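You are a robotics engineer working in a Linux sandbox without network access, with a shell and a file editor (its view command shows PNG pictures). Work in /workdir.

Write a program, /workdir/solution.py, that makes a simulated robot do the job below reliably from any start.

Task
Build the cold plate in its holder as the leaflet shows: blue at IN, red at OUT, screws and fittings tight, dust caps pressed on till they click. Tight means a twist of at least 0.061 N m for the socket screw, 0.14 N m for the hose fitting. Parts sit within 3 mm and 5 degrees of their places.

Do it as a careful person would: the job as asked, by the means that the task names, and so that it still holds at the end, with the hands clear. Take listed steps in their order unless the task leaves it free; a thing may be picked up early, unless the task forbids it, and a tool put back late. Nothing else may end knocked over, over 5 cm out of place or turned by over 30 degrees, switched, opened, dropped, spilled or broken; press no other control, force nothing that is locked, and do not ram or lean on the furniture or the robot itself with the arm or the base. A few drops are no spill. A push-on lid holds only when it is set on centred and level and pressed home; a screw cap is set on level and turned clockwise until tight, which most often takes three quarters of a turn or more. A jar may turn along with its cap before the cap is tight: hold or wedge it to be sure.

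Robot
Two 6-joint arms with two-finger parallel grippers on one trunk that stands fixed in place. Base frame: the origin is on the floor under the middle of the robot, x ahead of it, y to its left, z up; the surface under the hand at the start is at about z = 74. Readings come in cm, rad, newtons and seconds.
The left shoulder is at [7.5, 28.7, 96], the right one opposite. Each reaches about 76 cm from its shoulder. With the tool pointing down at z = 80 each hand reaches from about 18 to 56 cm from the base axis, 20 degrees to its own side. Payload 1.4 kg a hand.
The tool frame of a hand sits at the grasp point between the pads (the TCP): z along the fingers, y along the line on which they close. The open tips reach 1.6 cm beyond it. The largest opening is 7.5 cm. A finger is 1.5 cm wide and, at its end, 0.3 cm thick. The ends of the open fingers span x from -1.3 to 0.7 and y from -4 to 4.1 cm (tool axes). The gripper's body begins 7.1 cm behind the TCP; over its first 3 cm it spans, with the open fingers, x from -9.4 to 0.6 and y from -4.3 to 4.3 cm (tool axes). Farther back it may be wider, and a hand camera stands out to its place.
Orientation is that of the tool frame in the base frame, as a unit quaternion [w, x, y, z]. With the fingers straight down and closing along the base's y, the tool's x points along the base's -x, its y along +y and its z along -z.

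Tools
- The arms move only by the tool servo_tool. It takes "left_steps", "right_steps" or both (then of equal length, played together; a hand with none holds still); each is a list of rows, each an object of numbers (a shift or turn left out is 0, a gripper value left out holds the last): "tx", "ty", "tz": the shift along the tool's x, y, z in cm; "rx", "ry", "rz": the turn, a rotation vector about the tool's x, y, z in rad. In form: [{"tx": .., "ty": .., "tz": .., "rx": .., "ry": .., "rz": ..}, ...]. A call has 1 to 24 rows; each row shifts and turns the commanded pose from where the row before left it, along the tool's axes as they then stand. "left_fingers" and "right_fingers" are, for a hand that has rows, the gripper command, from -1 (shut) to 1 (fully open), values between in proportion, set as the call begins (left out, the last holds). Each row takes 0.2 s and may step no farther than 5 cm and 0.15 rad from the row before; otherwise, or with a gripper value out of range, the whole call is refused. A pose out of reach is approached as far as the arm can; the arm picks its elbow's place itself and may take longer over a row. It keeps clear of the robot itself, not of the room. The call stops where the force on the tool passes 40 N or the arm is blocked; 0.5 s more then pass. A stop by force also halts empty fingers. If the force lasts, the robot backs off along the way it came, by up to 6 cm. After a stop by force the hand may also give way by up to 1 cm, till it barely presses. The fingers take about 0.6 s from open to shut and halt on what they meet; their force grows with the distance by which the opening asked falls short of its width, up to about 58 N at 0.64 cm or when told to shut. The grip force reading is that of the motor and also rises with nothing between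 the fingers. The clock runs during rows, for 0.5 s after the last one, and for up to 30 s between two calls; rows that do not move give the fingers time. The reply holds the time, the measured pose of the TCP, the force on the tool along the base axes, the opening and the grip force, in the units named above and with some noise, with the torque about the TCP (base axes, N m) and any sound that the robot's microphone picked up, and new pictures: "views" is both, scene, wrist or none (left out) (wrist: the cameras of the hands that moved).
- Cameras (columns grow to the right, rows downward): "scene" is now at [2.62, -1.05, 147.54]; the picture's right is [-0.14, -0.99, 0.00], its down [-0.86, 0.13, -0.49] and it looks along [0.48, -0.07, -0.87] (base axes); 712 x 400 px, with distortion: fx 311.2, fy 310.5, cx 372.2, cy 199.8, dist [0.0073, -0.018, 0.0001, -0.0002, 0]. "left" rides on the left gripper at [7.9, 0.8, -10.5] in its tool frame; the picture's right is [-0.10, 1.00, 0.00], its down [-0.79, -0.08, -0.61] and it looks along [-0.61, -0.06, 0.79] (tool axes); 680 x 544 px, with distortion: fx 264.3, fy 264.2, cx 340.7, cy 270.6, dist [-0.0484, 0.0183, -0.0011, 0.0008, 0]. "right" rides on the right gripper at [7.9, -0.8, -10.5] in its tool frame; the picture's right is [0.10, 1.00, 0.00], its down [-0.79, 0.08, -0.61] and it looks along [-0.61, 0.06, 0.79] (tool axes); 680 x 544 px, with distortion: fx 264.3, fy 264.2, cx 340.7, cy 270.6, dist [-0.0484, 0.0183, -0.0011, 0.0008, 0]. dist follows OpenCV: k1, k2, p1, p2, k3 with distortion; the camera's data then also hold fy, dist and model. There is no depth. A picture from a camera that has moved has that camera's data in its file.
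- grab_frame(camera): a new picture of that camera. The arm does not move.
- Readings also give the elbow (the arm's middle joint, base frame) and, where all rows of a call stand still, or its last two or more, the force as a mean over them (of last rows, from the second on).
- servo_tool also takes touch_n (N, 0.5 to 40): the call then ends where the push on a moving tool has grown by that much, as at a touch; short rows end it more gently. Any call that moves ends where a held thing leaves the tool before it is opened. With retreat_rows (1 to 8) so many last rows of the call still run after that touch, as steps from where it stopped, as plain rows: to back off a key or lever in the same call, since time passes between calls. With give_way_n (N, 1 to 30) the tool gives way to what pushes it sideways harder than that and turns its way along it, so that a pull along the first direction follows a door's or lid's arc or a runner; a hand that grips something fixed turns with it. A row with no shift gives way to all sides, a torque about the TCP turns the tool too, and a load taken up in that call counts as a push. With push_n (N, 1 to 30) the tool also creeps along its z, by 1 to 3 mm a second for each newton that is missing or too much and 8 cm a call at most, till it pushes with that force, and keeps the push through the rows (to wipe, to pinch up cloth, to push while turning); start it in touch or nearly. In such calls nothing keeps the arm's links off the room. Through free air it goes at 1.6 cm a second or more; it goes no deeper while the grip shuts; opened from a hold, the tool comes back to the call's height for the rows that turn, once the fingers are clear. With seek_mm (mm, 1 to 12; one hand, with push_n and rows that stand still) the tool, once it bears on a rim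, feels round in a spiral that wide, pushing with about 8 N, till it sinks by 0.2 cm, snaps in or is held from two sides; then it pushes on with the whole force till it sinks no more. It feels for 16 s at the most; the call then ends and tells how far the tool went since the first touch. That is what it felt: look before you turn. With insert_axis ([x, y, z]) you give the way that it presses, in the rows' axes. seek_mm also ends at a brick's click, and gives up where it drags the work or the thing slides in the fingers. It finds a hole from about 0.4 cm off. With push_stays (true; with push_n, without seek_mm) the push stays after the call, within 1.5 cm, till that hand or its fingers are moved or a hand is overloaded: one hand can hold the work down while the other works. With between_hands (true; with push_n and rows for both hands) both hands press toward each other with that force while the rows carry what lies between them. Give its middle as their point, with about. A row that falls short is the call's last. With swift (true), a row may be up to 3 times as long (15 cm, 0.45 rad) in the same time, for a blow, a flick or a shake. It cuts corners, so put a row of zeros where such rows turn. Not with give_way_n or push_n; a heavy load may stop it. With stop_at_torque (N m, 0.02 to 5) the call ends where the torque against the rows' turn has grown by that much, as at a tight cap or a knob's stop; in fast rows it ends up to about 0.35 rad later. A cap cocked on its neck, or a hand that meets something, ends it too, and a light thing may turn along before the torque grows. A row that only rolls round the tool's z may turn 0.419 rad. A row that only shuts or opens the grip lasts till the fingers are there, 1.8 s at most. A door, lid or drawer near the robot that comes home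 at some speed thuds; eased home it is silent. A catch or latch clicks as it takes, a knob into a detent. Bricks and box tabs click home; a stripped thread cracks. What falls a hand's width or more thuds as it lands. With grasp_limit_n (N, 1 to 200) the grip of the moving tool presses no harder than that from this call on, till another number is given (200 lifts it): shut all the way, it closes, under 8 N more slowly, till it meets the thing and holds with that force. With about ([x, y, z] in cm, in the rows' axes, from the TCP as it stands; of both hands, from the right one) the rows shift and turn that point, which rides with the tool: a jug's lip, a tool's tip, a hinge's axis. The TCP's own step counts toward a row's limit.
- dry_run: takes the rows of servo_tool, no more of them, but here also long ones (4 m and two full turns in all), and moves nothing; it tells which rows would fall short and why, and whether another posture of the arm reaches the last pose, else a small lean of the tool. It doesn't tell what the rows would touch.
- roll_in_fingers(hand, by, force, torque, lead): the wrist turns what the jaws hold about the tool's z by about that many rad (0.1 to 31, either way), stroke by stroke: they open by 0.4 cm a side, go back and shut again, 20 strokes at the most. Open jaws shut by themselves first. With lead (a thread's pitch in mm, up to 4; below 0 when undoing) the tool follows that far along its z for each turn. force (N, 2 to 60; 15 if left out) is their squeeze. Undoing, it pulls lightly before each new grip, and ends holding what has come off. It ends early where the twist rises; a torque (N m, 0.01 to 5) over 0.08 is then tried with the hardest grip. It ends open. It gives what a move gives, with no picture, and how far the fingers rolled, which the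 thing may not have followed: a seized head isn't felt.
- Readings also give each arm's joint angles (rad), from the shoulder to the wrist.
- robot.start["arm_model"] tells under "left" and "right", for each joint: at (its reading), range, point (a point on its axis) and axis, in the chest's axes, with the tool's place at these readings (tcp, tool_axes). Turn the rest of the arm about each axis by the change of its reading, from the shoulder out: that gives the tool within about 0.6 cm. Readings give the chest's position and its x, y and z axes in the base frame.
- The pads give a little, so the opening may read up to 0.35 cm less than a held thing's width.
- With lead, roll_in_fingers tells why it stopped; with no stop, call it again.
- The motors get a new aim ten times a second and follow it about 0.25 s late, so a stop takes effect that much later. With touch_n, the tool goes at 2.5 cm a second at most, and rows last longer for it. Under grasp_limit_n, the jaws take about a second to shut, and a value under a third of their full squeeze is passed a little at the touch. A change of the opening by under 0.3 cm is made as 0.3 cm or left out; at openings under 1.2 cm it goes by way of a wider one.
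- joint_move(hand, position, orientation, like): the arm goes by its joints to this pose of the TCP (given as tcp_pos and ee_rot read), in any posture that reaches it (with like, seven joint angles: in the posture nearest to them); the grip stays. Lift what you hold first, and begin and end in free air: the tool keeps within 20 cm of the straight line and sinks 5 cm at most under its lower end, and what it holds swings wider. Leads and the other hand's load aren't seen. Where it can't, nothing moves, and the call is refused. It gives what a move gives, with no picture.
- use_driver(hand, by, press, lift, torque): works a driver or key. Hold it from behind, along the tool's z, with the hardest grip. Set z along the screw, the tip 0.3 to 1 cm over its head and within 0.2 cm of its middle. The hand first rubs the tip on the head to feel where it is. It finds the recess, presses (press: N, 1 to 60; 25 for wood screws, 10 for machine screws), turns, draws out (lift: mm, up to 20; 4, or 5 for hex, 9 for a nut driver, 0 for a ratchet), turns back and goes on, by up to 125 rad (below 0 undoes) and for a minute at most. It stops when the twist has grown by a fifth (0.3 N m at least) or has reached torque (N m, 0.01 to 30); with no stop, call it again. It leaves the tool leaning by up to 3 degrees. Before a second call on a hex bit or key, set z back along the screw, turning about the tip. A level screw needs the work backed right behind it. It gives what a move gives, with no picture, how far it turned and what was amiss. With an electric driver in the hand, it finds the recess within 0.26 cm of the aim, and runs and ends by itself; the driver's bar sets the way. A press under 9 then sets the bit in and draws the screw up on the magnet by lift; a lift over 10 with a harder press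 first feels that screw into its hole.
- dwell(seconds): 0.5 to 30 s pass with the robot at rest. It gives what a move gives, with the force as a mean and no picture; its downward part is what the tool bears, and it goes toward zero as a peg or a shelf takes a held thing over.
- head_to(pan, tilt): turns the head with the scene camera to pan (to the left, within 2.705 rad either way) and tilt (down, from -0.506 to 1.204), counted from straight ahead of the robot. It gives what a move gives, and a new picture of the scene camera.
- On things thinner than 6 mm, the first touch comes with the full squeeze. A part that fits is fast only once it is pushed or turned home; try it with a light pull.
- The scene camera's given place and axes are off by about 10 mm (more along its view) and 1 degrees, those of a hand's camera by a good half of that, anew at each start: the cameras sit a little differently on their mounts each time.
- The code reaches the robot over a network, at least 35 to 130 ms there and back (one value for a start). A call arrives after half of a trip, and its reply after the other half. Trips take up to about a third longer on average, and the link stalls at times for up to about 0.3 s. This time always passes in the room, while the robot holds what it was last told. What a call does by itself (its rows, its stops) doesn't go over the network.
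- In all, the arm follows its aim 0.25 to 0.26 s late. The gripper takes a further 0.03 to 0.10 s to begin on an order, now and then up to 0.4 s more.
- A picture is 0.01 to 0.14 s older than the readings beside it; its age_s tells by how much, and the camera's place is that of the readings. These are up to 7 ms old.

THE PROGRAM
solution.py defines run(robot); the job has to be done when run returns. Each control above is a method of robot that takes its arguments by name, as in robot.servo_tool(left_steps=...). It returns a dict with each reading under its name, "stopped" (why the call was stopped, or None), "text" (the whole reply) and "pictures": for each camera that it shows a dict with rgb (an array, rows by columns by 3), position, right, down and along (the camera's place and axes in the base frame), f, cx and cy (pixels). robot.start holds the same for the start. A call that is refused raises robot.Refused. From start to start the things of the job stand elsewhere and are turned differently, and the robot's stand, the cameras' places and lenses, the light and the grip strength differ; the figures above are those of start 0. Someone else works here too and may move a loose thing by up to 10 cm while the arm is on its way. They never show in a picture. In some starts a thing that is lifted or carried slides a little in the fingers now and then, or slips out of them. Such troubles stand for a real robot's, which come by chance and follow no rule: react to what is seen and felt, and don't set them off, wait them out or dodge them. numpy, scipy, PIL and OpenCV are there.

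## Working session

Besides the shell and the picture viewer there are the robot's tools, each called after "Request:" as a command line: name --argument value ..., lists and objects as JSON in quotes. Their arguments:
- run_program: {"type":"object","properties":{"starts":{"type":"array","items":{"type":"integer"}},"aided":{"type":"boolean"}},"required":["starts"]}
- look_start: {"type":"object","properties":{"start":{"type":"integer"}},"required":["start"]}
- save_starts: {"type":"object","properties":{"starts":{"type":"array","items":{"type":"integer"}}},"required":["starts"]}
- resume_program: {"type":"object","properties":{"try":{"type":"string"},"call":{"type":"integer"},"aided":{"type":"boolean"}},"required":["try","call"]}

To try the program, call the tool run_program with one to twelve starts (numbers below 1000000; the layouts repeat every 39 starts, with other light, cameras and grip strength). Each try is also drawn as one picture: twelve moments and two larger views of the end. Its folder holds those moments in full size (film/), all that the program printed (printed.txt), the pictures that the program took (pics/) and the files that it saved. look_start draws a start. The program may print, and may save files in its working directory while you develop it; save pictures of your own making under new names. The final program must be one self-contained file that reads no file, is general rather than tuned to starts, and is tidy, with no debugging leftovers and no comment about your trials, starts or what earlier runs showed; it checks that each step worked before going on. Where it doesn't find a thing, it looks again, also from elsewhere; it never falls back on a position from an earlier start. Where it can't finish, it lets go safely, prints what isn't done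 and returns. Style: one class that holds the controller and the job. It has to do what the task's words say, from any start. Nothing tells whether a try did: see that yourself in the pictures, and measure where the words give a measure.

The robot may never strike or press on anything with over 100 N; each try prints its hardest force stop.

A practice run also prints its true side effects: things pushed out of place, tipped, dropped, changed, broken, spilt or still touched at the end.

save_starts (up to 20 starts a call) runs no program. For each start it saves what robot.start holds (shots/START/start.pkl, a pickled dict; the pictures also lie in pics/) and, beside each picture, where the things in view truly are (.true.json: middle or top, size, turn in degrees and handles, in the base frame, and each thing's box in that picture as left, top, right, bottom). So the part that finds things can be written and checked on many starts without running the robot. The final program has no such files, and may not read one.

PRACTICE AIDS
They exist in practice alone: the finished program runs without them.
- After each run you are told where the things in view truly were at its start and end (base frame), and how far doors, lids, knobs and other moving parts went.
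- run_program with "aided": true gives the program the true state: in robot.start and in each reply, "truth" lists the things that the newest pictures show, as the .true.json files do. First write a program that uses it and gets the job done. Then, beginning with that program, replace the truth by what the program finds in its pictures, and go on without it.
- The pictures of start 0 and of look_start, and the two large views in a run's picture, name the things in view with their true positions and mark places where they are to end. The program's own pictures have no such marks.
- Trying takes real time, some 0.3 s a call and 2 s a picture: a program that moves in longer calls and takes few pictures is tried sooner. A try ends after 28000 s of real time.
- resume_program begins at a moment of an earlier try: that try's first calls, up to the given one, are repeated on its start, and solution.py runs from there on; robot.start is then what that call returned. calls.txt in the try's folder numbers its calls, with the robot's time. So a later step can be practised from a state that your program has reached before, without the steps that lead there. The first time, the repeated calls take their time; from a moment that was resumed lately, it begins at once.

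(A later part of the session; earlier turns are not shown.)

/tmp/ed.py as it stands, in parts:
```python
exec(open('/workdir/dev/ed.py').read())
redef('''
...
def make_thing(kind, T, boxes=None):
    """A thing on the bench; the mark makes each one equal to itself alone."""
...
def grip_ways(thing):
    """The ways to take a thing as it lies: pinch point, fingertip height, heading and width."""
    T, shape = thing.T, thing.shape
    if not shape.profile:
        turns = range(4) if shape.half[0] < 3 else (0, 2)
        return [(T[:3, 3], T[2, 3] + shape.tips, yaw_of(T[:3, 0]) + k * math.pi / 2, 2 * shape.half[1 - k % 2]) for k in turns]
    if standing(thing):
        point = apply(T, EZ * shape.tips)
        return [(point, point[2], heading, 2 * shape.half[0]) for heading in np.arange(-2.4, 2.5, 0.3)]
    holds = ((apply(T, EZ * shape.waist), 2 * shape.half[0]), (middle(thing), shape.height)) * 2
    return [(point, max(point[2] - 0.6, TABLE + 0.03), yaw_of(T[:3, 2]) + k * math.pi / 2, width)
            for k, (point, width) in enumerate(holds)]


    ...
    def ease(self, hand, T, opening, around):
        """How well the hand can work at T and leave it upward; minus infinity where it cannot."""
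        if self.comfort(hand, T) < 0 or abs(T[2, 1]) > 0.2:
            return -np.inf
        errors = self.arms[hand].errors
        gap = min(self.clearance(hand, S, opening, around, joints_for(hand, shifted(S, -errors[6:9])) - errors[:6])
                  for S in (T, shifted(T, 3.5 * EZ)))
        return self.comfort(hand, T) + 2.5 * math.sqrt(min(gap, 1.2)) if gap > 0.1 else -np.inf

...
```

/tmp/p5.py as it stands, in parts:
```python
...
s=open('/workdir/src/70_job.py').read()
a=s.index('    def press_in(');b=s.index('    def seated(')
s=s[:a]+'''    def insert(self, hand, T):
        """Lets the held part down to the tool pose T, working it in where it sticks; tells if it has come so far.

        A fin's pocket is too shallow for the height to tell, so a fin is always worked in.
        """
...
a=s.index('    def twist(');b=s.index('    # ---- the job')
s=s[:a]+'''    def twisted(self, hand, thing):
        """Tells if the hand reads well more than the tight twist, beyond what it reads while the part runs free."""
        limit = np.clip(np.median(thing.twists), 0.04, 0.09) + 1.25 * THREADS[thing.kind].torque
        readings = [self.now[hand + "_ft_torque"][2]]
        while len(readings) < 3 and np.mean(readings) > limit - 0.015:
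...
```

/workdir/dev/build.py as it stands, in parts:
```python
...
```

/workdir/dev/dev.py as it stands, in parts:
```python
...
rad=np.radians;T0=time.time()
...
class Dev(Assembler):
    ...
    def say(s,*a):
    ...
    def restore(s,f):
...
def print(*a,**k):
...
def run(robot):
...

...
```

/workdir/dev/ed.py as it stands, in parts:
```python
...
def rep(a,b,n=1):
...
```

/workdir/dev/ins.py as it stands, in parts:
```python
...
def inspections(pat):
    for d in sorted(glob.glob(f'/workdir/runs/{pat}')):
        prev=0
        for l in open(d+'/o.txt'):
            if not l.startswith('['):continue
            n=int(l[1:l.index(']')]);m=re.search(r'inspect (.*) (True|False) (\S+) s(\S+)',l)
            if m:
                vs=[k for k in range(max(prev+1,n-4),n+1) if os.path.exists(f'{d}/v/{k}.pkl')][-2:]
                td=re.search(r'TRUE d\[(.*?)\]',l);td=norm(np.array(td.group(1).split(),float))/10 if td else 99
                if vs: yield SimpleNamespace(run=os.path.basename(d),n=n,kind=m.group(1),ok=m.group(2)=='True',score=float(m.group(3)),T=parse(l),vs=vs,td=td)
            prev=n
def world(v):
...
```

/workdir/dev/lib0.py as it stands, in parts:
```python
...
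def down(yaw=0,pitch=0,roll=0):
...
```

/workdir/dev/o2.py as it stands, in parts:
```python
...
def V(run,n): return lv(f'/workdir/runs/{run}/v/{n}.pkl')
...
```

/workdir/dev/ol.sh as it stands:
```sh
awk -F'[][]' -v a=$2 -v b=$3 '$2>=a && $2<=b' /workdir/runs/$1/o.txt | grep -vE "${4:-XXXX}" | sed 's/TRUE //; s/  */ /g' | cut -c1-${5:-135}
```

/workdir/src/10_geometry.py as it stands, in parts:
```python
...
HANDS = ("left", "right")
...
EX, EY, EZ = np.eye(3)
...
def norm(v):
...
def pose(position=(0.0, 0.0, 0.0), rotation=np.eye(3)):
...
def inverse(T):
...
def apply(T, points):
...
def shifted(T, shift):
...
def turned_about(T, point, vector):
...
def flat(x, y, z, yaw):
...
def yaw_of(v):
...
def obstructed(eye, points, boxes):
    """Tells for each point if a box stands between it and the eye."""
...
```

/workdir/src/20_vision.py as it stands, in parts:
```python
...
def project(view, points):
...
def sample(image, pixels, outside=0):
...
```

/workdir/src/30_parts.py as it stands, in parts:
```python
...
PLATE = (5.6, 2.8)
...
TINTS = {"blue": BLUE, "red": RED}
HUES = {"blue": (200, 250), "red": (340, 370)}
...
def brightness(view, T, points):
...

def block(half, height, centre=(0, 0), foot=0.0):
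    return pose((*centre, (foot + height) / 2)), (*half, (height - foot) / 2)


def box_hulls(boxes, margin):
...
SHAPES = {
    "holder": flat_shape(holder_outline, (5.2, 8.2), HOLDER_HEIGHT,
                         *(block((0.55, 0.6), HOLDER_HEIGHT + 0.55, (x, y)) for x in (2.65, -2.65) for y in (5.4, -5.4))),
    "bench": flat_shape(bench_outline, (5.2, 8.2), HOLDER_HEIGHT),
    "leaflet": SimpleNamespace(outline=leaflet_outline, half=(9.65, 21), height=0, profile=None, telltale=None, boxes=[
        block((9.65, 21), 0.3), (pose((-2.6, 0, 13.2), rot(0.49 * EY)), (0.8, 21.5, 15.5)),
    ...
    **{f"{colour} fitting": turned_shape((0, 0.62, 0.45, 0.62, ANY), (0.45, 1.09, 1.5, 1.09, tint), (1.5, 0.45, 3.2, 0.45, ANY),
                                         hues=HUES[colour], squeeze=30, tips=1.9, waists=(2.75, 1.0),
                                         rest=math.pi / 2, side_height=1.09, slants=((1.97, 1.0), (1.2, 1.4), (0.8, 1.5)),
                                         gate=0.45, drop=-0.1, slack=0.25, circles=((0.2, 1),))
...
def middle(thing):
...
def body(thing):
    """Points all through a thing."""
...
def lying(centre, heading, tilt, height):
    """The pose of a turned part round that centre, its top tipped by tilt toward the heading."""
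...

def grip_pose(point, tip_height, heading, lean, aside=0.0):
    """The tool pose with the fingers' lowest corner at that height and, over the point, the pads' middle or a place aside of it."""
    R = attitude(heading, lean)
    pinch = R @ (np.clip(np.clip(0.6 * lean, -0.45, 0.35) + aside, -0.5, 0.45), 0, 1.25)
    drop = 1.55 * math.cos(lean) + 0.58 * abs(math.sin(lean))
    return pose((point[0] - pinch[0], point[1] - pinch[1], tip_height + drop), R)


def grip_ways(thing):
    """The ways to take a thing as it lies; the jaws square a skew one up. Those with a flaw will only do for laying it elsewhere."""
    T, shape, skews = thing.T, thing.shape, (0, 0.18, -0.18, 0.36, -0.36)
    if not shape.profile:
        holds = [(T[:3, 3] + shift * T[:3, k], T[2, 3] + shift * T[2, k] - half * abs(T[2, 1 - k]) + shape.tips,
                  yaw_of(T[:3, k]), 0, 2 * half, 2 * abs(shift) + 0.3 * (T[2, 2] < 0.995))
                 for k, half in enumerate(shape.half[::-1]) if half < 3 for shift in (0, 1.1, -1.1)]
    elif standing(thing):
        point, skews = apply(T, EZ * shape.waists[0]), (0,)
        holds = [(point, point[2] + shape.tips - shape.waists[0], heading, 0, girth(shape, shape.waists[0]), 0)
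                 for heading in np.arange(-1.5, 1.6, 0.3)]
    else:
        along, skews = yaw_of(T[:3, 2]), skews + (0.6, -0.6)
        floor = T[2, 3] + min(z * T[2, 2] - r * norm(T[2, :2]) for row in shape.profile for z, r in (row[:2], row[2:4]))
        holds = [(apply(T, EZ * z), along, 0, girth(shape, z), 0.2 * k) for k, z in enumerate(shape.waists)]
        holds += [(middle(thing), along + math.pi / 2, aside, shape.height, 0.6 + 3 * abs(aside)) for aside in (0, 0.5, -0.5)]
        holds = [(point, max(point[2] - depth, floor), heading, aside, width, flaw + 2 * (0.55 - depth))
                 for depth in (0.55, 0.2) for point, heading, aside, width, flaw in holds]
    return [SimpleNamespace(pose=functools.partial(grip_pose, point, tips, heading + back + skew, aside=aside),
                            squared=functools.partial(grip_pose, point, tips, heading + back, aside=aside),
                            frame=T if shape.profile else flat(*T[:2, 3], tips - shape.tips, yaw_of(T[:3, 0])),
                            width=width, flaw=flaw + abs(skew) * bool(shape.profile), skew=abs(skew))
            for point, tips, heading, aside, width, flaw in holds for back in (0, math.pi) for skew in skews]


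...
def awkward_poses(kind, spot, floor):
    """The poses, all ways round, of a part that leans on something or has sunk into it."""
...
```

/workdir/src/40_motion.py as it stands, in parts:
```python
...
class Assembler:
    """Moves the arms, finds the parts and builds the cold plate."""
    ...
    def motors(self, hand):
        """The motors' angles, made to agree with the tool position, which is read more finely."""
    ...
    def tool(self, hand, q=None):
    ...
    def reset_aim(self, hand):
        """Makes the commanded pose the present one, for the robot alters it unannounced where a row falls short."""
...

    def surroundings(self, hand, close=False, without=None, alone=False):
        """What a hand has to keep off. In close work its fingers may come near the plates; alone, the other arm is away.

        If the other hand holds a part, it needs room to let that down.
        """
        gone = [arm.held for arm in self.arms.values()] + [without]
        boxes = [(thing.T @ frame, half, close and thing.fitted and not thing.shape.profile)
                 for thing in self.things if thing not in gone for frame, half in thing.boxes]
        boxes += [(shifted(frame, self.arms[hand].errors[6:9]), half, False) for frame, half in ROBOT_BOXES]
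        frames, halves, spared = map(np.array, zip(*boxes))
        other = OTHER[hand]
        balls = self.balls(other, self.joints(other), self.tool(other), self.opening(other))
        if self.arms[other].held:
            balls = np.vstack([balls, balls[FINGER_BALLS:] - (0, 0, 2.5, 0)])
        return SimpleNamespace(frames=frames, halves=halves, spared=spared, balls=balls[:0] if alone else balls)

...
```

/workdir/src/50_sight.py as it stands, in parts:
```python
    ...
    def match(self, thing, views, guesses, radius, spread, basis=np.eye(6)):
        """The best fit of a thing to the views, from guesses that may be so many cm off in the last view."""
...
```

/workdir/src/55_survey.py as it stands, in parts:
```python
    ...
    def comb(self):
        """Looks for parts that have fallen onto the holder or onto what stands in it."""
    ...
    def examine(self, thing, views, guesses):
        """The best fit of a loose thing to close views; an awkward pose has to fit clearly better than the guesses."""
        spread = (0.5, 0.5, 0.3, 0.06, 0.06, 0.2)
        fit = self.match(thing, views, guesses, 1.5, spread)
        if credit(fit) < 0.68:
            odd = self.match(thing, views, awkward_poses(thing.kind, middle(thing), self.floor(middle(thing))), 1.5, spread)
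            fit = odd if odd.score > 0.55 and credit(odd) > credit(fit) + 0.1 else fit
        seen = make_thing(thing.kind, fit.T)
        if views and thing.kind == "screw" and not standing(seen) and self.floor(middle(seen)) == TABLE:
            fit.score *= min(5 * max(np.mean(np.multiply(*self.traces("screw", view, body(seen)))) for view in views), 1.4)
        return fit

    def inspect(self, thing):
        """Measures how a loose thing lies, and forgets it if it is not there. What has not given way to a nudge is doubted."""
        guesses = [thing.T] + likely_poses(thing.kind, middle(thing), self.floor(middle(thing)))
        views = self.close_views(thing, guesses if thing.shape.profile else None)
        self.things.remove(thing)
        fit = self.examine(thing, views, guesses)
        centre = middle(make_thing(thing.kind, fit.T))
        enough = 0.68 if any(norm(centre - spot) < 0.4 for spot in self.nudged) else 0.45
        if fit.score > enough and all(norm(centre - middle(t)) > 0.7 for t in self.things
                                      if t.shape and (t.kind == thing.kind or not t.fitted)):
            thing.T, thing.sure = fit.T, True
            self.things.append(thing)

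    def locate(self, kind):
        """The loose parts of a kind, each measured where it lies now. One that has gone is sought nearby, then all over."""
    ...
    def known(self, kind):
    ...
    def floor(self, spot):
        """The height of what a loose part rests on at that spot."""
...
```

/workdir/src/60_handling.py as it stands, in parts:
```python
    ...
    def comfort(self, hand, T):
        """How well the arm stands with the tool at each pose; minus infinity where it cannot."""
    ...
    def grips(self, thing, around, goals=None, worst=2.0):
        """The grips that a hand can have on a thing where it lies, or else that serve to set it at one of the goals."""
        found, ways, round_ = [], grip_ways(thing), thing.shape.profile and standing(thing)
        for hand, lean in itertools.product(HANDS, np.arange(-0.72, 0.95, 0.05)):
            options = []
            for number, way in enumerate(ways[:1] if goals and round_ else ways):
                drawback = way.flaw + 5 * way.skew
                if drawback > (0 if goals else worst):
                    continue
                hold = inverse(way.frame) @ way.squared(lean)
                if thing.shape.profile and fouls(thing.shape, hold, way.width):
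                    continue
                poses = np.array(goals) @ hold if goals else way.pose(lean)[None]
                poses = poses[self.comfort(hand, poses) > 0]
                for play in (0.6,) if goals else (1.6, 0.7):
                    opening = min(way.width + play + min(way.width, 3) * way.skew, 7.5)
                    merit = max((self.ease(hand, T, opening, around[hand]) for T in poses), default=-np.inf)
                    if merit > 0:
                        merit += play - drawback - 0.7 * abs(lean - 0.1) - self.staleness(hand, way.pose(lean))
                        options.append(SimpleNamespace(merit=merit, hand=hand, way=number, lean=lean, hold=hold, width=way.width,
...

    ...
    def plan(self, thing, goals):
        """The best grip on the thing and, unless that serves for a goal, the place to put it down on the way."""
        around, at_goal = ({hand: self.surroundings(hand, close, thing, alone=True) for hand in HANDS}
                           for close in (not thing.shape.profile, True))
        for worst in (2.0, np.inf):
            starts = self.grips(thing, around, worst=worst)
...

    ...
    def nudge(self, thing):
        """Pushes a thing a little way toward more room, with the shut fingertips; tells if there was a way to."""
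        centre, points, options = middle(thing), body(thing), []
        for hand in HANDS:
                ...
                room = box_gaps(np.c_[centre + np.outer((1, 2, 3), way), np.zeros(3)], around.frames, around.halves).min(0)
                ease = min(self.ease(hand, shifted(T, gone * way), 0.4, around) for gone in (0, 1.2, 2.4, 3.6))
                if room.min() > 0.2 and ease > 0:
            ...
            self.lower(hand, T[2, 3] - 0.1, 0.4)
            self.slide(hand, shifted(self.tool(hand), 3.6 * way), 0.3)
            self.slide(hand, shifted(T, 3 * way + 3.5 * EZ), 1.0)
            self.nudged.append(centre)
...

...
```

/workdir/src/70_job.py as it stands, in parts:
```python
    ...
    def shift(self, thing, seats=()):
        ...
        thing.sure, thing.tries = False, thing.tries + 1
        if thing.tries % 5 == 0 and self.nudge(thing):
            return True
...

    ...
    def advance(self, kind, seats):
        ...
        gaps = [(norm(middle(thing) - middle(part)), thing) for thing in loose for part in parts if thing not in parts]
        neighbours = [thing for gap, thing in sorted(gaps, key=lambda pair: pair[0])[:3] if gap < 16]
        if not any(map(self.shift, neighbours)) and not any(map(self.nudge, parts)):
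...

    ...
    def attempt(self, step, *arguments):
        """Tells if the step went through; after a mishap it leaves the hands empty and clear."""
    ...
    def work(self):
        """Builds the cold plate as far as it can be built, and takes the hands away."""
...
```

View /tmp/a.png

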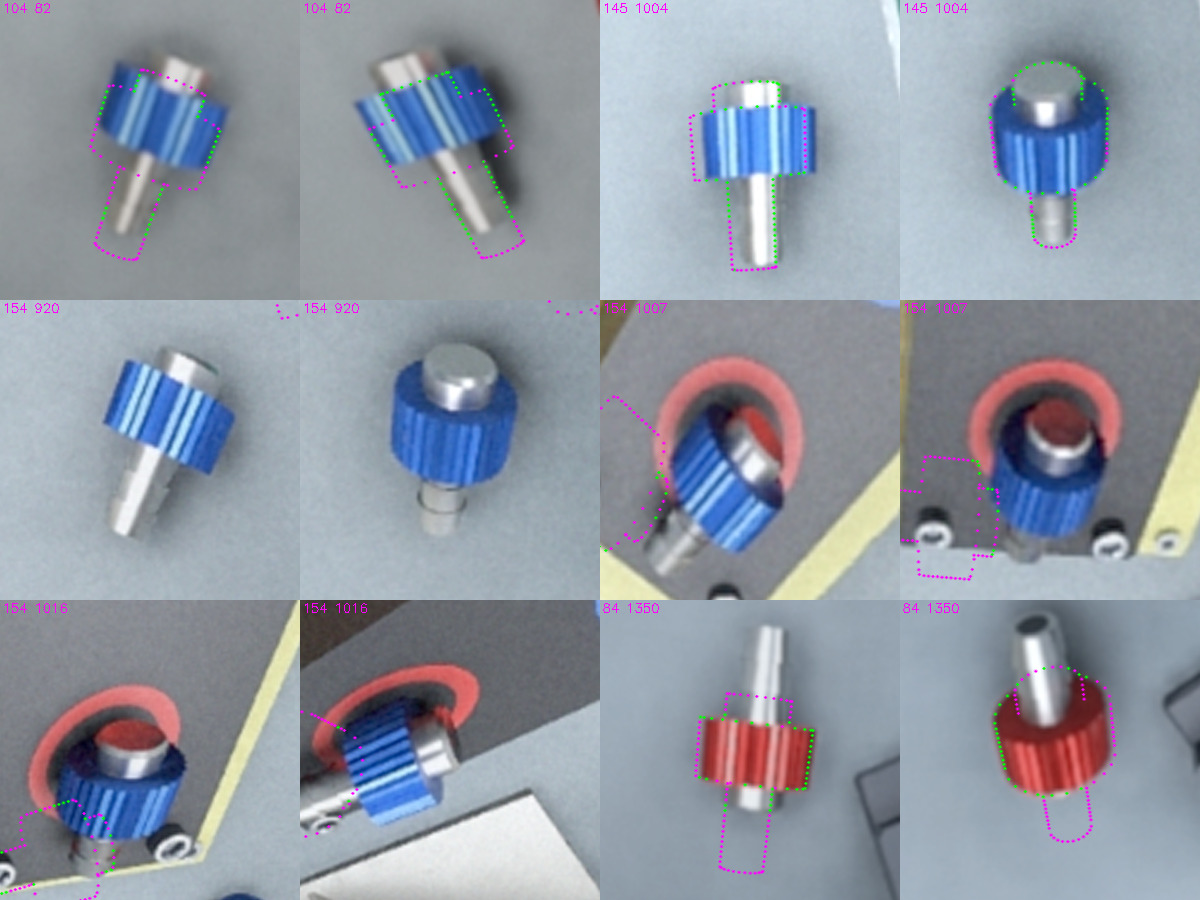

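```bash
cd /workdir && sed -i "s/td=re.search(r'TRUE d\\\\\[(.\*?)\\\\\]',l);td=norm(np.array(td.group(1).split(),float))\/10 if td else 99/td=re.search(r'TRUE d\\\\[(.*?)\\\\]',l);dv=np.array(td.group(1).split(),float)\/10 if td else np.full(3,99.);td=norm(dv);tt=re.search(r' t(\\\\d+) z',l)/; s/vs=vs,td=td)/vs=vs,td=td,dv=dv,tilt=tt and int(tt[1]))/" dev/ins.py && grep -c "dv=" dev/ins.py; cat > /tmp/a.py <<'E'
exec(open('/workdir/dev/ins.py').read())
def tell(view,T,tint):
    eye=apply(inverse(T),view.T[:3,3]);out=[]
    def tin(p):
        px=sample(view.image,project(view,apply(T,p)));return np.clip((px@np.array(tint))/(px.max(1)+.1)/.25,0,1).mean()
    def rel(p):
        b=brightness(view,T,p);return b.std()/(b.mean()+.1)
    sh=SHAPES['blue fitting'];pts=[h for h in box_hulls(sh.boxes,-.1)]
    pts[1]=pts[1]*(.8,.8,1)
    vis=lambda p,b:p[~obstructed(eye,p,b)]
    kn=vis(pts[1],sh.boxes[::2]);me=vis(np.vstack([pts[0]*(.7,.7,1),pts[2]*(.7,.7,1)]),[block((1.1,1.1),1.5,foot=.45)])
    return round(float(tin(kn)),2),round(float(tin(me)),2),round(float(rel(box_hulls([block((.5,.5),3.2,foot=2.3)],0)[0])),2)
for i in list(inspections('048*'))[int(sys.argv[1])::2]:
  if 'fitting' in i.kind and i.td<3 and (i.score<.66 or i.td>.5):
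    W=[V(i.run,k) for k in i.vs];s=world(W[-1]);c=apply(i.T,EZ*1.6)
    t=min(s.known(i.kind),key=lambda t:norm(middle(t)-c));tint=TINTS[i.kind.split()[0]]
    g=[lying(c+i.dv+dz*EZ,a,rad(i.tilt),3.2) for a in np.arange(0,6.28,.1) for dz in (0,.3)]
    f=Assembler.match(s,t,W,g,.4,(0.5, 0.5, 0.3, 0.02, 0.02, 0.2))
    kn=apply(f.T,EZ);rv=turned_about(f.T,kn,np.pi*EZ);st=pose(kn-EZ)
    o=[Assembler.match(s,t,W,[x],.7,(0.5, 0.5, 0.3, 0.06, 0.06, 0.2)) for x in (rv,st,i.T)]
    print(i.run[9:],i.n,i.tilt,f'td{i.td:.1f}',*[f'| {a.score:.2f} {np.mean([tell(v,a.T,tint) for v in W],0)}' for a in [f]+o[:2+(i.td>.7)]],flush=True)
E
export OMP_NUM_THREADS=1; (python /tmp/a.py 0 > /tmp/x0.txt 2>&1 &); python /tmp/a.py 1; sleep 8; cat /tmp/x0.txt
```

```text
2
104 82 90 td0.1 | 0.60 [0.99 0.06 0.24] | 0.41 [1.   0.27 0.06] | 0.33 [0.62 1.   0.15]
114 1444 90 td0.3 | 0.58 [1.   0.14 0.3 ] | 0.43 [1.   0.12 0.08] | 0.40 [0.73 0.94 0.2 ]
127 186 90 td0.2 | 0.65 [0.98 0.16 0.19] | 0.39 [0.98 0.18 0.13] | 0.52 [0.66 0.77 0.18]
127 1165 90 td0.4 | 0.51 [0.98 0.19 0.15] | 0.40 [0.97 0.03 0.15] | 0.53 [0.73 0.96 0.14]
145 1004 90 td1.0 | 0.54 [0.99 0.39 0.17] | 0.35 [0.99 0.49 0.09] | 0.49 [0.82 0.96 0.14] | 0.58 [0.82 0.96 0.15]
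145 1147 90 td0.2 | 0.65 [1.   0.03 0.2 ] | 0.45 [0.99 0.09 0.05] | 0.40 [0.73 0.96 0.12]
145 1185 114 td0.4 | 0.56 [0.86 0.34 0.11] | 0.34 [0.89 0.29 0.17] | 0.47 [0.62 0.99 0.15]
154 1007 92 td1.4 | 0.68 [1.   0.2  0.23] | 0.50 [0.96 0.12 0.33] | 0.57 [0.55 0.97 0.21] | 0.55 [0.95 0.21 0.34]
82 1318 90 td0.2 | 0.57 [0.99 0.17 0.3 ] | 0.40 [1.   0.18 0.07] | 0.52 [0.75 0.89 0.14]
84 1320 90 td0.3 | 0.61 [0.98 0.16 0.25] | 0.36 [0.96 0.09 0.07] | 0.44 [0.64 0.92 0.14]
84 1350 90 td1.0 | 0.55 [0.98 0.09 0.29] | 0.32 [1.   0.09 0.05] | 0.58 [0.67 0.9  0.12] | 0.57 [0.68 0.9  0.12]
84 1381 90 td0.4 | 0.63 [1.   0.09 0.3 ] | 0.43 [1.   0.12 0.11] | 0.46 [0.76 0.91 0.16]
93 80 90 td0.2 | 0.64 [0.99 0.19 0.17] | 0.42 [0.99 0.28 0.13] | 0.63 [0.78 0.95 0.18]
93 616 90 td0.1 | 0.58 [1.   0.14 0.28] | 0.44 [1.   0.15 0.06] | 0.30 [0.45 0.92 0.19]
104 86 90 td0.1 | 0.65 [0.99 0.11 0.19] | 0.47 [0.97 0.15 0.12] | 0.45 [0.74 0.84 0.14]
114 1333 90 td0.1 | 0.63 [0.99 0.11 0.2 ] | 0.46 [0.97 0.15 0.14] | 0.53 [0.74 0.88 0.15]
127 86 90 td0.3 | 0.69 [0.98 0.07 0.36] | 0.44 [1.   0.15 0.07] | 0.37 [0.76 0.73 0.17]
145 1010 90 td0.5 | 0.64 [0.99 0.36 0.16] | 0.44 [0.98 0.55 0.14] | 0.49 [0.82 0.97 0.1 ]
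145 1201 90 td0.3 | 0.58 [0.97 0.08 0.22] | 0.37 [0.96 0.04 0.1 ] | 0.44 [0.69 0.88 0.14]
154 83 90 td0.2 | 0.63 [0.99 0.12 0.27] | 0.45 [0.99 0.25 0.05] | 0.50 [0.71 0.93 0.12]
154 920 90 td0.5 | 0.55 [0.99 0.36 0.2 ] | 0.42 [0.99 0.45 0.1 ] | 0.57 [0.81 0.96 0.15]
154 1016 92 td1.4 | 0.60 [0.98 0.23 0.42] | 0.43 [0.98 0.21 0.34] | 0.41 [0.64 0.86 0.29] | 0.44 [0.98 0.24 0.36]
83 86 90 td0.5 | 0.75 [0.99 0.07 0.16] | 0.50 [0.98 0.04 0.11] | 0.46 [0.7  0.85 0.13]
84 81 44 td0.2 | 0.65 [1.   0.54 0.23] | 0.40 [0.91 0.86 0.18] | 0.35 [0.83 0.59 0.22]
84 1356 90 td0.3 | 0.65 [0.98 0.17 0.26] | 0.36 [0.97 0.1  0.06] | 0.34 [0.68 0.97 0.14]
95 82 0 td0.3 | 0.57 [0.99 0.65 0.28] | 0.57 [0.99 0.65 0.29] | 0.53 [1.   0.66 0.27]
95 944 90 td0.4 | 0.60 [0.99 0.13 0.18] | 0.42 [0.98 0.07 0.1 ] | 0.52 [0.67 0.95 0.15]
97 88 113 td0.1 | 0.62 [0.98 0.12 0.16] | 0.34 [0.94 0.59 0.1 ] | 0.43 [0.81 0.77 0.12]
```

```bash
cd /workdir && python - <<'E'
exec(open('/workdir/dev/ed.py').read())
rep('''def block(half,''','''def fitting_telltale(tint, view, T):
    """From -1 to 1, how well the picture bears out the way that a fitting lies: its knurl is coloured all over."""
    thread, knurl, barb = SHAPES["blue fitting"].boxes
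    points = box_hulls([knurl], -0.1)[0] * (0.8, 0.8, 1)
    points = points[~obstructed(apply(inverse(T), view.T[:3, 3]), points, [thread, barb])]
    colours = sample(view.image, project(view, apply(T, points)))
    return max(5 * np.mean(np.clip(4 * colours @ tint / (colours.max(1) + 0.1), 0, 1)) - 4.5, -1)


def block(half,''')
rep('''hues=HUES[colour], squeeze=30, tips=1.9, waists=(2.75, 1.0),
''','''hues=HUES[colour], telltale=functools.partial(fitting_telltale, tint),
                                         squeeze=30, tips=1.9, waists=(2.75, 1.0),
''')
rep('''            odd = self.match(thing, views, awkward_poses(thing.kind, middle(thing), self.floor(middle(thing))), 1.5, spread)
''','''            centre = middle(make_thing(thing.kind, fit.T))
            odd = self.match(thing, views, awkward_poses(thing.kind, centre, self.floor(centre)), 1.5, spread)
''')
rep("(5 * np.mean(np.clip(4 * colours @ tint","(5 * np.mean(np.clip(4 * colours @ tint")
E
ls runs/048_start154/ck* runs/048_start104/ck* | tr '\n' ' '; cat > dev/r1.py <<'E'

Dev.limit=1500
def main(s):
    a=s.now['clock']<1500
    s.restore('/workdir/runs/048_start104/ck_440.pkl' if a else sorted(__import__('glob').glob('/workdir/runs/048_start154/ck_*'),key=lambda f:int(f.split('_')[-1][:-4]))[-1]);s.nudged=[]
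    for h in HANDS: s.arms[h].swing=s.motors(h)[0];s.reset_aim(h)
    t=s.known('gasket' if a else 'blue fitting')[0];t.sure=False;t.T=flat(37.97,2.28,81.45,-1.55) if a else pose((54.03,4.25,87.1))
    old=Dev.install
    def ins(s,kind,*x):
        if a and kind=='manifold':
            for k in ('screw','blue cap','red fitting','manifold'):
                t=s.locate(k)[0];s.attempt(s.nudge,t);t.sure=False;s.locate(k)
            t=s.known('blue cap')[0];s.things.remove(t);t=s.known('screw')[0];s.things.remove(t);s.comb()
            raise RuntimeError('enough')
        return old(s,kind,*x)
    Dev.install=ins
    s.work();s.say('END',s.to_do)
E
grep -E '^\[(454)\]' runs/048_start104/t.txt | cut -c1-100;  grep -E '^\[(1003)\]' runs/048_start154/t.txt | cut -c1-100; sed -n '454p' runs/048_start104/calls.txt | cut -c1-100;  python dev/build.py dev/dev.py dev/r1.py
```

```text
runs/048_start104/ck_194.pkl runs/048_start104/ck_337.pkl runs/048_start104/ck_37.pkl runs/048_start104/ck_440.pkl runs/048_start154/ck_167.pkl runs/048_start154/ck_218.pkl runs/048_start154/ck_261.pkl runs/048_start154/ck_298.pkl runs/048_start154/ck_354.pkl runs/048_start154/ck_37.pkl runs/048_start154/ck_457.pkl runs/048_start154/ck_494.pkl runs/048_start154/ck_531.pkl runs/048_start154/ck_570.pkl runs/048_start154/ck_643.pkl runs/048_start154/ck_711.pkl runs/048_start154/ck_768.pkl runs/048_start154/ck_877.pkl [454] servo_tool {'left_steps': 16} clock: 931.0 | left_tcp_pos: [38.47, 2.6, 83.04] | left_ee_rot: 
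[1003] servo_tool {'left_steps': 23} clock: 2019.6 | left_tcp_pos: [51.19, 3.98, 91.43] | left_ee_ro
454 931.0 s servo_tool
UNDEFINED CUR in misfit
UNDEFINED CUR in print
built 2180 lines
```

Request:
resume_program --try "048_start104" --call 454 --aided true

```text
start 104: the program ran to its end; ended at 1843 s after 427 calls; force stops 0; side effects: cp gasket is still touched; picture: runs/049_start104/film.png
truly, at the start (base frame, cm): copper base plate middle [44.3, 24.7, 74.9], turned -99.0 degrees; skived fin insert middle [20.0, 24.7, 74.6], turned -118.0 degrees; skived fin insert middle [29.1, 7.7, 74.6], turned -42.0 degrees; fibre gasket middle [26.5, 21.0, 75.8], turned -90.0 degrees; manifold block middle [33.1, 35.2, 74.8], turned 138.0 degrees; socket screw middle [28.8, -4.0, 74.3], turned -49.0 degrees; socket screw middle [26.8, 2.6, 74.3], turned 156.0 degrees; socket screw middle [21.7, -25.0, 74.3], turned -127.0 degrees; socket screw middle [29.4, -20.9, 74.3], turned -119.0 degrees; hose fitting middle [44.3, -14.1, 75.1], turned 77.0 degrees; dust cap middle [41.5, -8.8, 74.7], turned -75.0 degrees; hose fitting middle [39.4, -14.0, 75.1], turned 66.0 degrees; dust cap middle [43.8, -24.3, 74.7], turned 176.0 degrees; hex driver middle [35.1, -29.1, 80.9], turned -90.0 degrees; fansink leaflet middle [60.6, -20.0, 87.3], turned 90.0 degrees; cold plate leaflet middle [62.0, 31.5, 87.3], turned -94.0 degrees
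truly, at the end (base frame, cm): copper base plate middle [38.5, 3.0, 75.7], turned -90.0 degrees; skived fin insert middle [38.4, 5.1, 76.0], turned -90.0 degrees; skived fin insert middle [38.5, 0.9, 75.9], turned -90.0 degrees; fibre gasket middle [38.5, 2.8, 77.8], turned -90.0 degrees; manifold block middle [33.1, 35.2, 74.8], turned 138.0 degrees; socket screw middle [28.8, -4.0, 74.3], turned -49.0 degrees; socket screw middle [26.8, 2.6, 74.3], turned 156.0 degrees; socket screw middle [21.7, -25.0, 74.3], turned -127.0 degrees; socket screw middle [29.4, -20.9, 74.3], turned -119.0 degrees; hose fitting middle [44.3, -14.1, 75.1], turned 77.0 degrees; dust cap middle [41.5, -8.8, 74.7], turned -75.0 degrees; hose fitting middle [39.4, -14.0, 75.1], turned 66.0 degrees; dust cap middle [43.8, -24.3, 74.7], turned 176.0 degrees; fansink leaflet middle [60.6, -20.0, 87.3], turned 90.0 degrees; cold plate leaflet middle [62.0, 31.5, 87.3], turned -94.0 degrees
```

```bash
cd /workdir && R=$(ls runs | tail -1) && echo $R && bash dev/ol.sh $R 0 2000 'settle|lower|grasp|witness' 160
```

```text
049_start104
[441] RESET left 1 [ 124 -235 511 -605 34 699] [ 0 -2 3 -8 -1 -1] -0.0 0.0 0.2 -0.0 -0.0 -0.0
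[442] RESET right 1 [-1 -6 6 2 6 6] [-1 2 -1 -1 -2 -3] 0.0 0.0 -0.1 0.0 -0.0 -0.0
[446] inspect gasket False 0.42 s0.0 (37.97,2.28,81.45|y-88.8 t0.0@0) d[ 53.09 34.8 -66.5 ] y-90.0 t17 z[74.0, 75.8]
[454] inspect gasket True 0.91 s0.0 (43.27,5.70,74.80|y89.1 t16.1@-1) d[0.19 0.04 0.09] y-90.0 t17 z[74.0, 75.8]
[454] survey 2 views; missing []
[454] plan gasket (43.27,5.70,74.80|y89.1 t16.1@-1) left way5 lean7 m7.02 f0.3 VIA (35.88,18.46,74.00|y120.1 t0.0@0)
[456] find True 0.93 (43.22,5.72,74.83|y89.2 t16.1@-1)
[459] find True 0.93 (43.23,5.75,74.82|y89.1 t16.2@-2)
[463] RESET left 1 [ 3 78 34 -82 7 -4] [ 0 45 18 -50 0 -8] -0.1 0.0 2.9 -0.0 -0.0 0.0
[465] PRINT Mishap: the left hand is held off its aim
[472] inspect gasket True 0.82 s0.0 (43.34,5.68,74.77|y89.1 t16.2@-0) d[-0.46 0.18 0.3 ] y-90.0 t17 z[74.0, 75.8]
[472] plan gasket (43.34,5.68,74.77|y89.1 t16.2@-0) right way0 lean36 m6.67 f0.3 VIA (35.88,18.46,74.00|y75.1 t0.0@0)
[477] find True 0.78 (43.25,5.64,74.81|y89.3 t16.2@0)
[480] find True 0.76 (43.27,5.64,74.82|y89.2 t16.2@0)
[484] RESET right 1 [ 14 79 33 -78 50 -13] [ 4 49 16 -50 28 -15] -0.8 0.9 2.7 0.3 0.3 0.0
[486] PRINT Mishap: the right hand is held off its aim
[495] inspect gasket True 0.85 s0.0 (43.34,5.67,74.80|y89.3 t16.3@-1) d[-0.51 0.26 -0.01] y-90.0 t17 z[74.0, 75.8]
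[495] plan gasket (43.34,5.67,74.80|y89.3 t16.3@-1) left way5 lean42 m6.00 f0.3 VIA (38.38,18.46,74.00|y-119.8 t0.0@0)
[497] find True 0.88 (43.23,5.74,74.83|y89.1 t16.3@-1)
[502] find True 0.85 (43.22,5.78,74.75|y89.2 t16.3@-2)
[506] RESET left 1 [ 26 95 24 -82 58 -29] [ 11 50 10 -50 37 -26] 0.4 -0.1 3.6 -0.5 0.2 0.1
[508] PRINT Mishap: the left hand is held off its aim
[515] inspect gasket True 0.86 s0.0 (43.34,5.73,74.79|y89.3 t16.5@-1) d[-0.5 -0.29 0.1 ] y-90.0 t17 z[74.0, 75.8]
[515] plan gasket (43.34,5.73,74.79|y89.3 t16.5@-1) left way2 lean-10 m5.40 f0.3 VIA (35.88,18.46,74.00|y-89.8 t0.0@0)
[518] find True 0.91 (43.26,5.74,74.84|y89.5 t16.4@-1)
[521] find True 0.90 (43.27,5.77,74.78|y89.5 t16.3@-1)
[525] RESET left 1 [ 20 87 30 -98 40 13] [ 6 50 13 -50 22 4] 0.3 0.1 3.0 -0.4 0.1 0.0
[527] PRINT Mishap: the left hand is held off its aim
[533] inspect gasket True 0.92 s0.0 (43.33,5.72,74.77|y89.4 t16.4@-1) d[-0.45 -0.16 0.34] y-90.0 t17 z[74.0, 75.8]
[535] find True 0.82 (43.14,5.77,74.77|y89.3 t16.6@-1)
[540] nudge True gasket (43.14,5.77,74.77|y89.3 t16.6@-1)
[544] inspect gasket True 0.89 s0.0 (43.90,8.40,74.70|y85.2 t13.7@-4) d[-0.8 -0.05 0.07] y-94.0 t14 z[74.0, 75.6]
[544] plan gasket (43.90,8.40,74.70|y85.2 t13.7@-4) left way5 lean7 m7.02 f0.3 VIA (35.88,18.46,74.00|y120.1 t0.0@0)
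[546] find True 0.93 (43.77,8.33,74.74|y85.3 t13.7@-5)
[549] find True 0.92 (43.80,8.38,74.74|y85.4 t13.7@-5)
[553] RESET left 1 [ 4 65 25 -79 7 1] [ 1 37 8 -46 0 -4] -0.2 -0.0 2.3 -0.0 0.0 -0.0
[555] PRINT Mishap: the left hand is held off its aim
[562] inspect gasket True 0.88 s0.0 (43.89,8.40,74.70|y85.3 t14.2@-4) d[-0.71 -0.09 0.03] y-94.0 t14 z[74.0, 75.6]
[562] plan gasket (43.89,8.40,74.70|y85.3 t14.2@-4) right way0 lean36 m6.67 f0.3 VIA (35.88,18.46,74.00|y75.1 t0.0@0)
[567] find True 0.79 (43.87,8.35,74.76|y85.3 t14.1@-3)
[570] find True 0.75 (43.84,8.31,74.74|y85.4 t14.1@-3)
[577] RESET right 1 [ 14 75 28 -74 28 -5] [ 6 50 13 -50 19 -9] -0.7 1.1 1.9 0.3 0.3 0.0
[578] PRINT Mishap: the right hand is held off its aim
[588] inspect gasket True 0.89 s0.0 (43.90,8.40,74.70|y85.3 t14.2@-3) d[-0.78 -0.08 0.07] y-94.0 t14 z[74.0, 75.6]
[588] plan gasket (43.90,8.40,74.70|y85.3 t14.2@-3) left way0 lean-1 m6.00 f0.3 VIA (35.88,18.46,74.00|y-89.8 t0.0@0)
[591] find True 0.92 (43.81,8.42,74.77|y85.5 t14.0@-3)
[594] find True 0.89 (43.82,8.43,74.73|y85.5 t13.9@-3)
[598] RESET left 1 [ 13 70 27 -81 27 11] [ 5 39 13 -50 14 3] -0.4 -0.8 2.6 -0.3 0.1 -0.1
[600] PRINT Mishap: the left hand is held off its aim
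[608] inspect gasket True 0.90 s0.0 (43.90,8.37,74.67|y85.3 t13.9@-5) d[-0.76 0.25 0.35] y-94.0 t14 z[74.0, 75.6]
[608] plan gasket (43.90,8.37,74.67|y85.3 t13.9@-5) left way5 lean30 m5.84 f0.3 VIA (38.38,18.46,74.00|y105.1 t0.0@0)
[610] find True 0.94 (43.87,8.51,74.74|y85.5 t13.9@-5)
[613] find True 0.92 (43.83,8.44,74.79|y85.3 t14.0@-5)
[620] RESET left 1 [ 11 77 25 -77 21 -11] [ 3 50 11 -50 10 -14] -0.1 -0.6 2.2 -0.2 0.1 -0.1
[621] PRINT Mishap: the left hand is held off its aim
[628] inspect gasket True 0.89 s0.0 (43.89,8.41,74.72|y85.3 t14.2@-4) d[-0.7 -0.17 -0.15] y-94.0 t14 z[74.0, 75.6]
[630] find True 0.81 (43.72,8.57,74.72|y85.1 t14.3@-5)
[635] nudge True gasket (43.72,8.57,74.72|y85.1 t14.3@-5)
[640] inspect gasket True 0.90 s0.0 (45.03,7.15,74.53|y80.5 t8.9@-1) d[-1.08 -0.73 -0.31] y-99.0 t8 z[74.0, 75.3]
[640] plan gasket (45.03,7.15,74.53|y80.5 t8.9@-1) right way0 lean45 m5.14 f0.3 VIA (38.38,18.46,74.00|y45.0 t0.0@0)
[644] find True 0.76 (45.00,7.08,74.56|y80.7 t8.6@0)
[647] find True 0.72 (45.01,7.05,74.53|y80.6 t8.4@1)
[651] RESET right 1 [ 14 70 19 -70 54 -11] [ 6 41 6 -46 34 -11] -1.0 1.1 2.4 0.4 0.3 0.2
[653] PRINT Mishap: the right hand is held off its aim
[664] inspect gasket True 0.93 s0.0 (45.03,7.14,74.52|y80.5 t8.3@-1) d[-1.09 -0.59 -0.17] y-99.0 t8 z[74.0, 75.3]
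[664] plan gasket (45.03,7.14,74.52|y80.5 t8.3@-1) left way5 lean-10 m5.03 f0.3 VIA (45.88,43.46,74.00|y-74.8 t0.0@0)
[666] find True 0.94 (44.89,7.15,74.61|y80.5 t8.2@-1)
[669] find True 0.91 (44.92,7.17,74.62|y80.5 t8.1@-3)
[673] RESET left 1 [ -3 59 18 -68 -16 0] [ -6 33 3 -41 -17 -4] -0.2 0.5 2.5 0.3 -0.0 -0.1
[675] PRINT Mishap: the left hand is held off its aim
[682] inspect gasket True 0.91 s0.0 (45.03,7.16,74.47|y80.4 t7.5@1) d[-1.06 -0.77 0.31] y-99.0 t8 z[74.0, 75.3]
[682] plan gasket (45.03,7.16,74.47|y80.4 t7.5@1) left way0 lean10 m4.68 f0.3 VIA (35.88,18.46,74.00|y-59.8 t0.0@0)
[685] find True 0.91 (44.94,7.27,74.55|y80.5 t7.5@0)
[688] find True 0.90 (44.97,7.27,74.58|y80.6 t7.5@-0)
[692] RESET left 1 [ 8 61 34 -80 22 16] [ 3 33 16 -48 11 8] -0.6 -0.3 2.1 -0.1 0.2 -0.1
[694] PRINT Mishap: the left hand is held off its aim
[703] inspect gasket True 0.91 s0.0 (45.04,7.14,74.52|y80.4 t8.3@-1) d[-1.21 -0.59 -0.21] y-99.0 t8 z[74.0, 75.3]
[703] plan gasket (45.04,7.14,74.52|y80.4 t8.3@-1) right way0 lean30 m3.94 f0.3 VIA (35.88,18.46,74.00|y75.1 t0.0@0)
[707] find True 0.82 (44.97,7.11,74.59|y80.5 t8.2@0)
[710] find True 0.80 (44.98,7.09,74.56|y80.5 t8.3@1)
[714] RESET right 1 [ 14 67 22 -87 46 -8] [ 5 39 8 -50 30 -9] -1.2 0.6 2.4 0.2 0.3 0.1
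[716] PRINT Mishap: the right hand is held off its aim
[727] inspect gasket True 0.93 s0.0 (45.02,7.14,74.52|y80.5 t8.2@-2) d[-1.05 -0.54 -0.15] y-99.0 t8 z[74.0, 75.3]
[731] find True 0.72 (45.14,6.95,74.51|y80.4 t8.3@-1)
[734] nudge True gasket (45.14,6.95,74.51|y80.4 t8.3@-1)
[742] inspect gasket True 0.94 s0.0 (46.41,5.83,74.43|y75.3 t5.8@-4) d[-0.98 0.37 -0.26] y-104.0 t6 z[74.0, 75.1]
[742] plan gasket (46.41,5.83,74.43|y75.3 t5.8@-4) left way5 lean22 m6.18 f0.3 VIA (38.38,18.46,74.00|y105.1 t0.0@0)
[745] find True 0.85 (46.32,5.87,74.52|y75.3 t5.8@-4)
[748] find True 0.87 (46.35,5.92,74.53|y75.3 t5.9@-2)
[755] RESET left 1 [ 3 60 19 -54 14 -6] [ 0 38 4 -37 6 -8] -0.2 -0.3 2.2 -0.1 0.0 0.1
[762] take False w7.14
[766] inspect gasket True 0.92 s0.0 (45.92,5.93,74.46|y76.8 t6.2@-2) d[-0.16 -0.55 0.38] y-103.0 t7 z[74.0, 75.1]
[766] plan gasket (45.92,5.93,74.46|y76.8 t6.2@-2) left way5 lean30 m4.69 f0.3 VIA (38.38,18.46,74.00|y105.1 t0.0@0)
[768] find True 0.93 (45.87,5.89,74.57|y76.8 t6.2@-1)
[771] find True 0.93 (45.88,5.96,74.57|y76.9 t6.3@-2)
[778] RESET left 1 [ 3 55 26 -52 14 0] [ 0 33 11 -37 4 -4] 0.2 -0.3 2.1 -0.1 -0.0 0.1
[785] take False w7.26
[789] inspect gasket True 0.92 s0.0 (45.48,5.96,74.49|y78.4 t6.8@-1) d[-0.72 -0.86 0.15] y-101.0 t7 z[74.0, 75.2]
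[789] plan gasket (45.48,5.96,74.49|y78.4 t6.8@-1) left way2 lean22 m4.26 f0.3 VIA (35.88,18.46,74.00|y-59.8 t0.0@0)
[792] find True 0.90 (45.43,6.03,74.57|y78.5 t6.7@-2)
[795] find True 0.92 (45.43,5.99,74.58|y78.5 t6.7@-2)
[806] take False w7.45
[810] inspect gasket True 0.92 s0.0 (45.48,5.87,74.49|y66.9 t5.7@2) d[-0.75 0.03 0.08] y-112.0 t7 z[74.0, 75.3]
[810] plan gasket (45.48,5.87,74.49|y66.9 t5.7@2) right way0 lean25 m4.92 f0.0 
[814] find True 0.83 (45.50,5.80,74.60|y66.9 t5.8@3)
[818] find True 0.75 (45.46,5.78,74.60|y66.8 t6.0@3)
[832] take False w7.26
[838] inspect gasket False 0.43 s0.0 (45.46,5.78,74.60|y66.8 t6.0@3) d[ 28.43 -14.02 -6.01] y-109.0 t0 z[74.0, 74.2]
[846] inspect gasket True 0.89 s0.0 (48.22,4.37,74.03|y70.7 t0.2@-28) d[ 0.87 -0.24 -0.34] y-109.0 t0 z[74.0, 74.2]
[846] survey 2 views; missing []
[846] plan gasket (48.22,4.37,74.03|y70.7 t0.2@-28) right way0 lean28 m6.88 f0.0 
[851] find True 0.79 (48.29,4.27,74.08|y70.8 t0.2@31)
[855] find True 0.75 (48.30,4.29,74.15|y70.9 t0.2@35)
[865] take True w5.55
[867] CRASH ^^^^^
```

```bash
cd /workdir && python - <<'E'
exec(open('/workdir/dev/ed.py').read())
rep('''    if not shape.profile:
        holds = [(T[:3, 3] + shift * T[:3, k], T[2, 3] + shift * T[2, k] - half * abs(T[2, 1 - k]) + shape.tips,
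                  yaw_of(T[:3, k]), 0, 2 * half, 2 * abs(shift) + 0.3 * (T[2, 2] < 0.995))
''','''    level = T if shape.profile else flat(*T[:3, 3], yaw_of(T[:3, 0]))
    cant = T @ inverse(level) if T[2, 2] < 0.997 else np.eye(4)
    if not shape.profile:
        holds = [(T[:3, 3] + shift * level[:3, k], T[2, 3] + shape.tips, yaw_of(level[:3, k]), 0, 2 * half, 2 * abs(shift))
''')
rep('''    return [SimpleNamespace(pose=functools.partial(grip_pose, point, tips, heading + back + skew, aside=aside),
                            squared=functools.partial(grip_pose, point, tips, heading + back, aside=aside),
                            frame=T if shape.profile else flat(*T[:2, 3], tips - shape.tips, yaw_of(T[:3, 0])),
''','''    return [SimpleNamespace(pose=functools.partial(grip_pose, point, tips, heading + back + skew, aside=aside, frame=cant),
                            hold=functools.partial(grip_pose, point, tips, heading + back, aside=aside, frame=inverse(level)),
''')
rep("def grip_pose(point, tip_height, heading, lean, aside=0.0):","def grip_pose(point, tip_height, heading, lean, aside=0.0, frame=np.eye(4)):")
rep("    return pose((point[0] - pinch[0], point[1] - pinch[1], tip_height + drop), R)","    return frame @ pose((point[0] - pinch[0], point[1] - pinch[1], tip_height + drop), R)")
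rep("hold = inverse(way.frame) @ way.squared(lean)","hold = way.hold(lean)")
rep('''minus infinity where it cannot."""
        if self.comfort(hand, T) < 0 or abs(T[2, 1]) > 0.2:''','''minus infinity where it cannot. Only round a plate may the jaws slope."""
        if self.comfort(hand, T) < 0 or abs(T[2, 1]) > (0.5 if opening > 2 * PLATE[1] + 0.3 else 0.2):''')
rep('''        around, at_goal = ({hand: self.surroundings(hand, close, thing, alone=True) for hand in HANDS}
                           for close in (not thing.shape.profile, True))
''','''        around = {hand: self.surroundings(hand, False, thing, True, sunk=0.1 if thing.shape.profile else 0.6) for hand in HANDS}
        at_goal = {hand: self.surroundings(hand, True, thing, True) for hand in HANDS}
''')
rep("def surroundings(self, hand, close=False, without=None, alone=False):","def surroundings(self, hand, close=False, without=None, alone=False, sunk=0.0):")
rep("        If the other hand holds a part, it needs room to let that down.","        If the other hand holds a part, it needs room to let that down. Fingertips may bear on an assembly that counts as sunk.")
rep("boxes = [(thing.T @ frame, half, close and","boxes = [(shifted(thing.T @ frame, -sunk * thing.fitted * EZ), half, close and")
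rep("centre, points, options = middle(thing), body(thing), []","centre, points, stroke, options = middle(thing), body(thing), 3.2 + 0.8 * thing.shape.half[0], []")
rep("for gone in (0, 1.2, 2.4, 3.6))","for gone in np.linspace(0, stroke, 5))")
rep("shifted(self.tool(hand), 3.6 * way)","shifted(self.tool(hand), stroke * way)")
rep("shifted(T, 3 * way + 3.5 * EZ)","shifted(T, (stroke - 0.6) * way + 3.5 * EZ)")
rep("thing.tries % 5 == 0","thing.tries % 4 == 0")
rep("if gap < 16]","if gap < 13]")
E
sed -i 's/Dev.limit=1500/Dev.limit=1000/; s/,.manifold.):$/):/' dev/r1.py; python dev/build.py dev/dev.py dev/r1.py; (OMP_NUM_THREADS=1 timeout 900 python dev/pl.py '[6,5,15,28,36,4,10,17,0,1,3,7,8]' 0 > /tmp/pl_a.txt 2>&1 &); sleep 45; cat /tmp/pl_a.txt
```

```text
UNDEFINED CUR in misfit
UNDEFINED CUR in print
built 2180 lines
```

Request:
resume_program --try "048_start104" --call 454 --aided true

```text
start 104: the program ran to its end; ended at 1482 s after 249 calls; force stops 0; side effects: cp gasket is still touched; picture: runs/050_start104/film.png
truly, at the start (base frame, cm): copper base plate middle [44.3, 24.7, 74.9], turned -99.0 degrees; skived fin insert middle [20.0, 24.7, 74.6], turned -118.0 degrees; skived fin insert middle [29.1, 7.7, 74.6], turned -42.0 degrees; fibre gasket middle [26.5, 21.0, 75.8], turned -90.0 degrees; manifold block middle [33.1, 35.2, 74.8], turned 138.0 degrees; socket screw middle [28.8, -4.0, 74.3], turned -49.0 degrees; socket screw middle [26.8, 2.6, 74.3], turned 156.0 degrees; socket screw middle [21.7, -25.0, 74.3], turned -127.0 degrees; socket screw middle [29.4, -20.9, 74.3], turned -119.0 degrees; hose fitting middle [44.3, -14.1, 75.1], turned 77.0 degrees; dust cap middle [41.5, -8.8, 74.7], turned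 -75.0 degrees; hose fitting middle [39.4, -14.0, 75.1], turned 66.0 degrees; dust cap middle [43.8, -24.3, 74.7], turned 176.0 degrees; hex driver middle [35.1, -29.1, 80.9], turned -90.0 degrees; fansink leaflet middle [60.6, -20.0, 87.3], turned 90.0 degrees; cold plate leaflet middle [62.0, 31.5, 87.3], turned -94.0 degrees
truly, at the end (base frame, cm): copper base plate middle [38.5, 3.0, 75.7], turned -90.0 degrees; skived fin insert middle [38.4, 5.1, 76.0], turned -90.0 degrees; skived fin insert middle [38.5, 0.9, 75.9], turned -90.0 degrees; fibre gasket middle [37.6, -2.0, 82.7], turned 1.0 degrees; socket screw middle [28.8, -4.0, 74.3], turned -49.0 degrees; socket screw middle [26.8, 2.6, 74.3], turned 156.0 degrees; socket screw middle [21.7, -25.0, 74.3], turned -127.0 degrees; socket screw middle [29.4, -20.9, 74.3], turned -119.0 degrees; hose fitting middle [44.3, -14.1, 75.1], turned 77.0 degrees; dust cap middle [23.9, 7.1, 74.7], turned -179.0 degrees; hose fitting middle [39.4, -14.0, 75.1], turned 66.0 degrees; dust cap middle [43.8, -24.3, 74.7], turned 176.0 degrees; hex driver middle [35.1, -29.1, 80.9], turned -90.0 degrees; fansink leaflet middle [60.7, -19.6, 87.3], turned 88.0 degrees; cold plate leaflet middle [62.0, 31.5, 87.3], turned -94.0 degrees
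```

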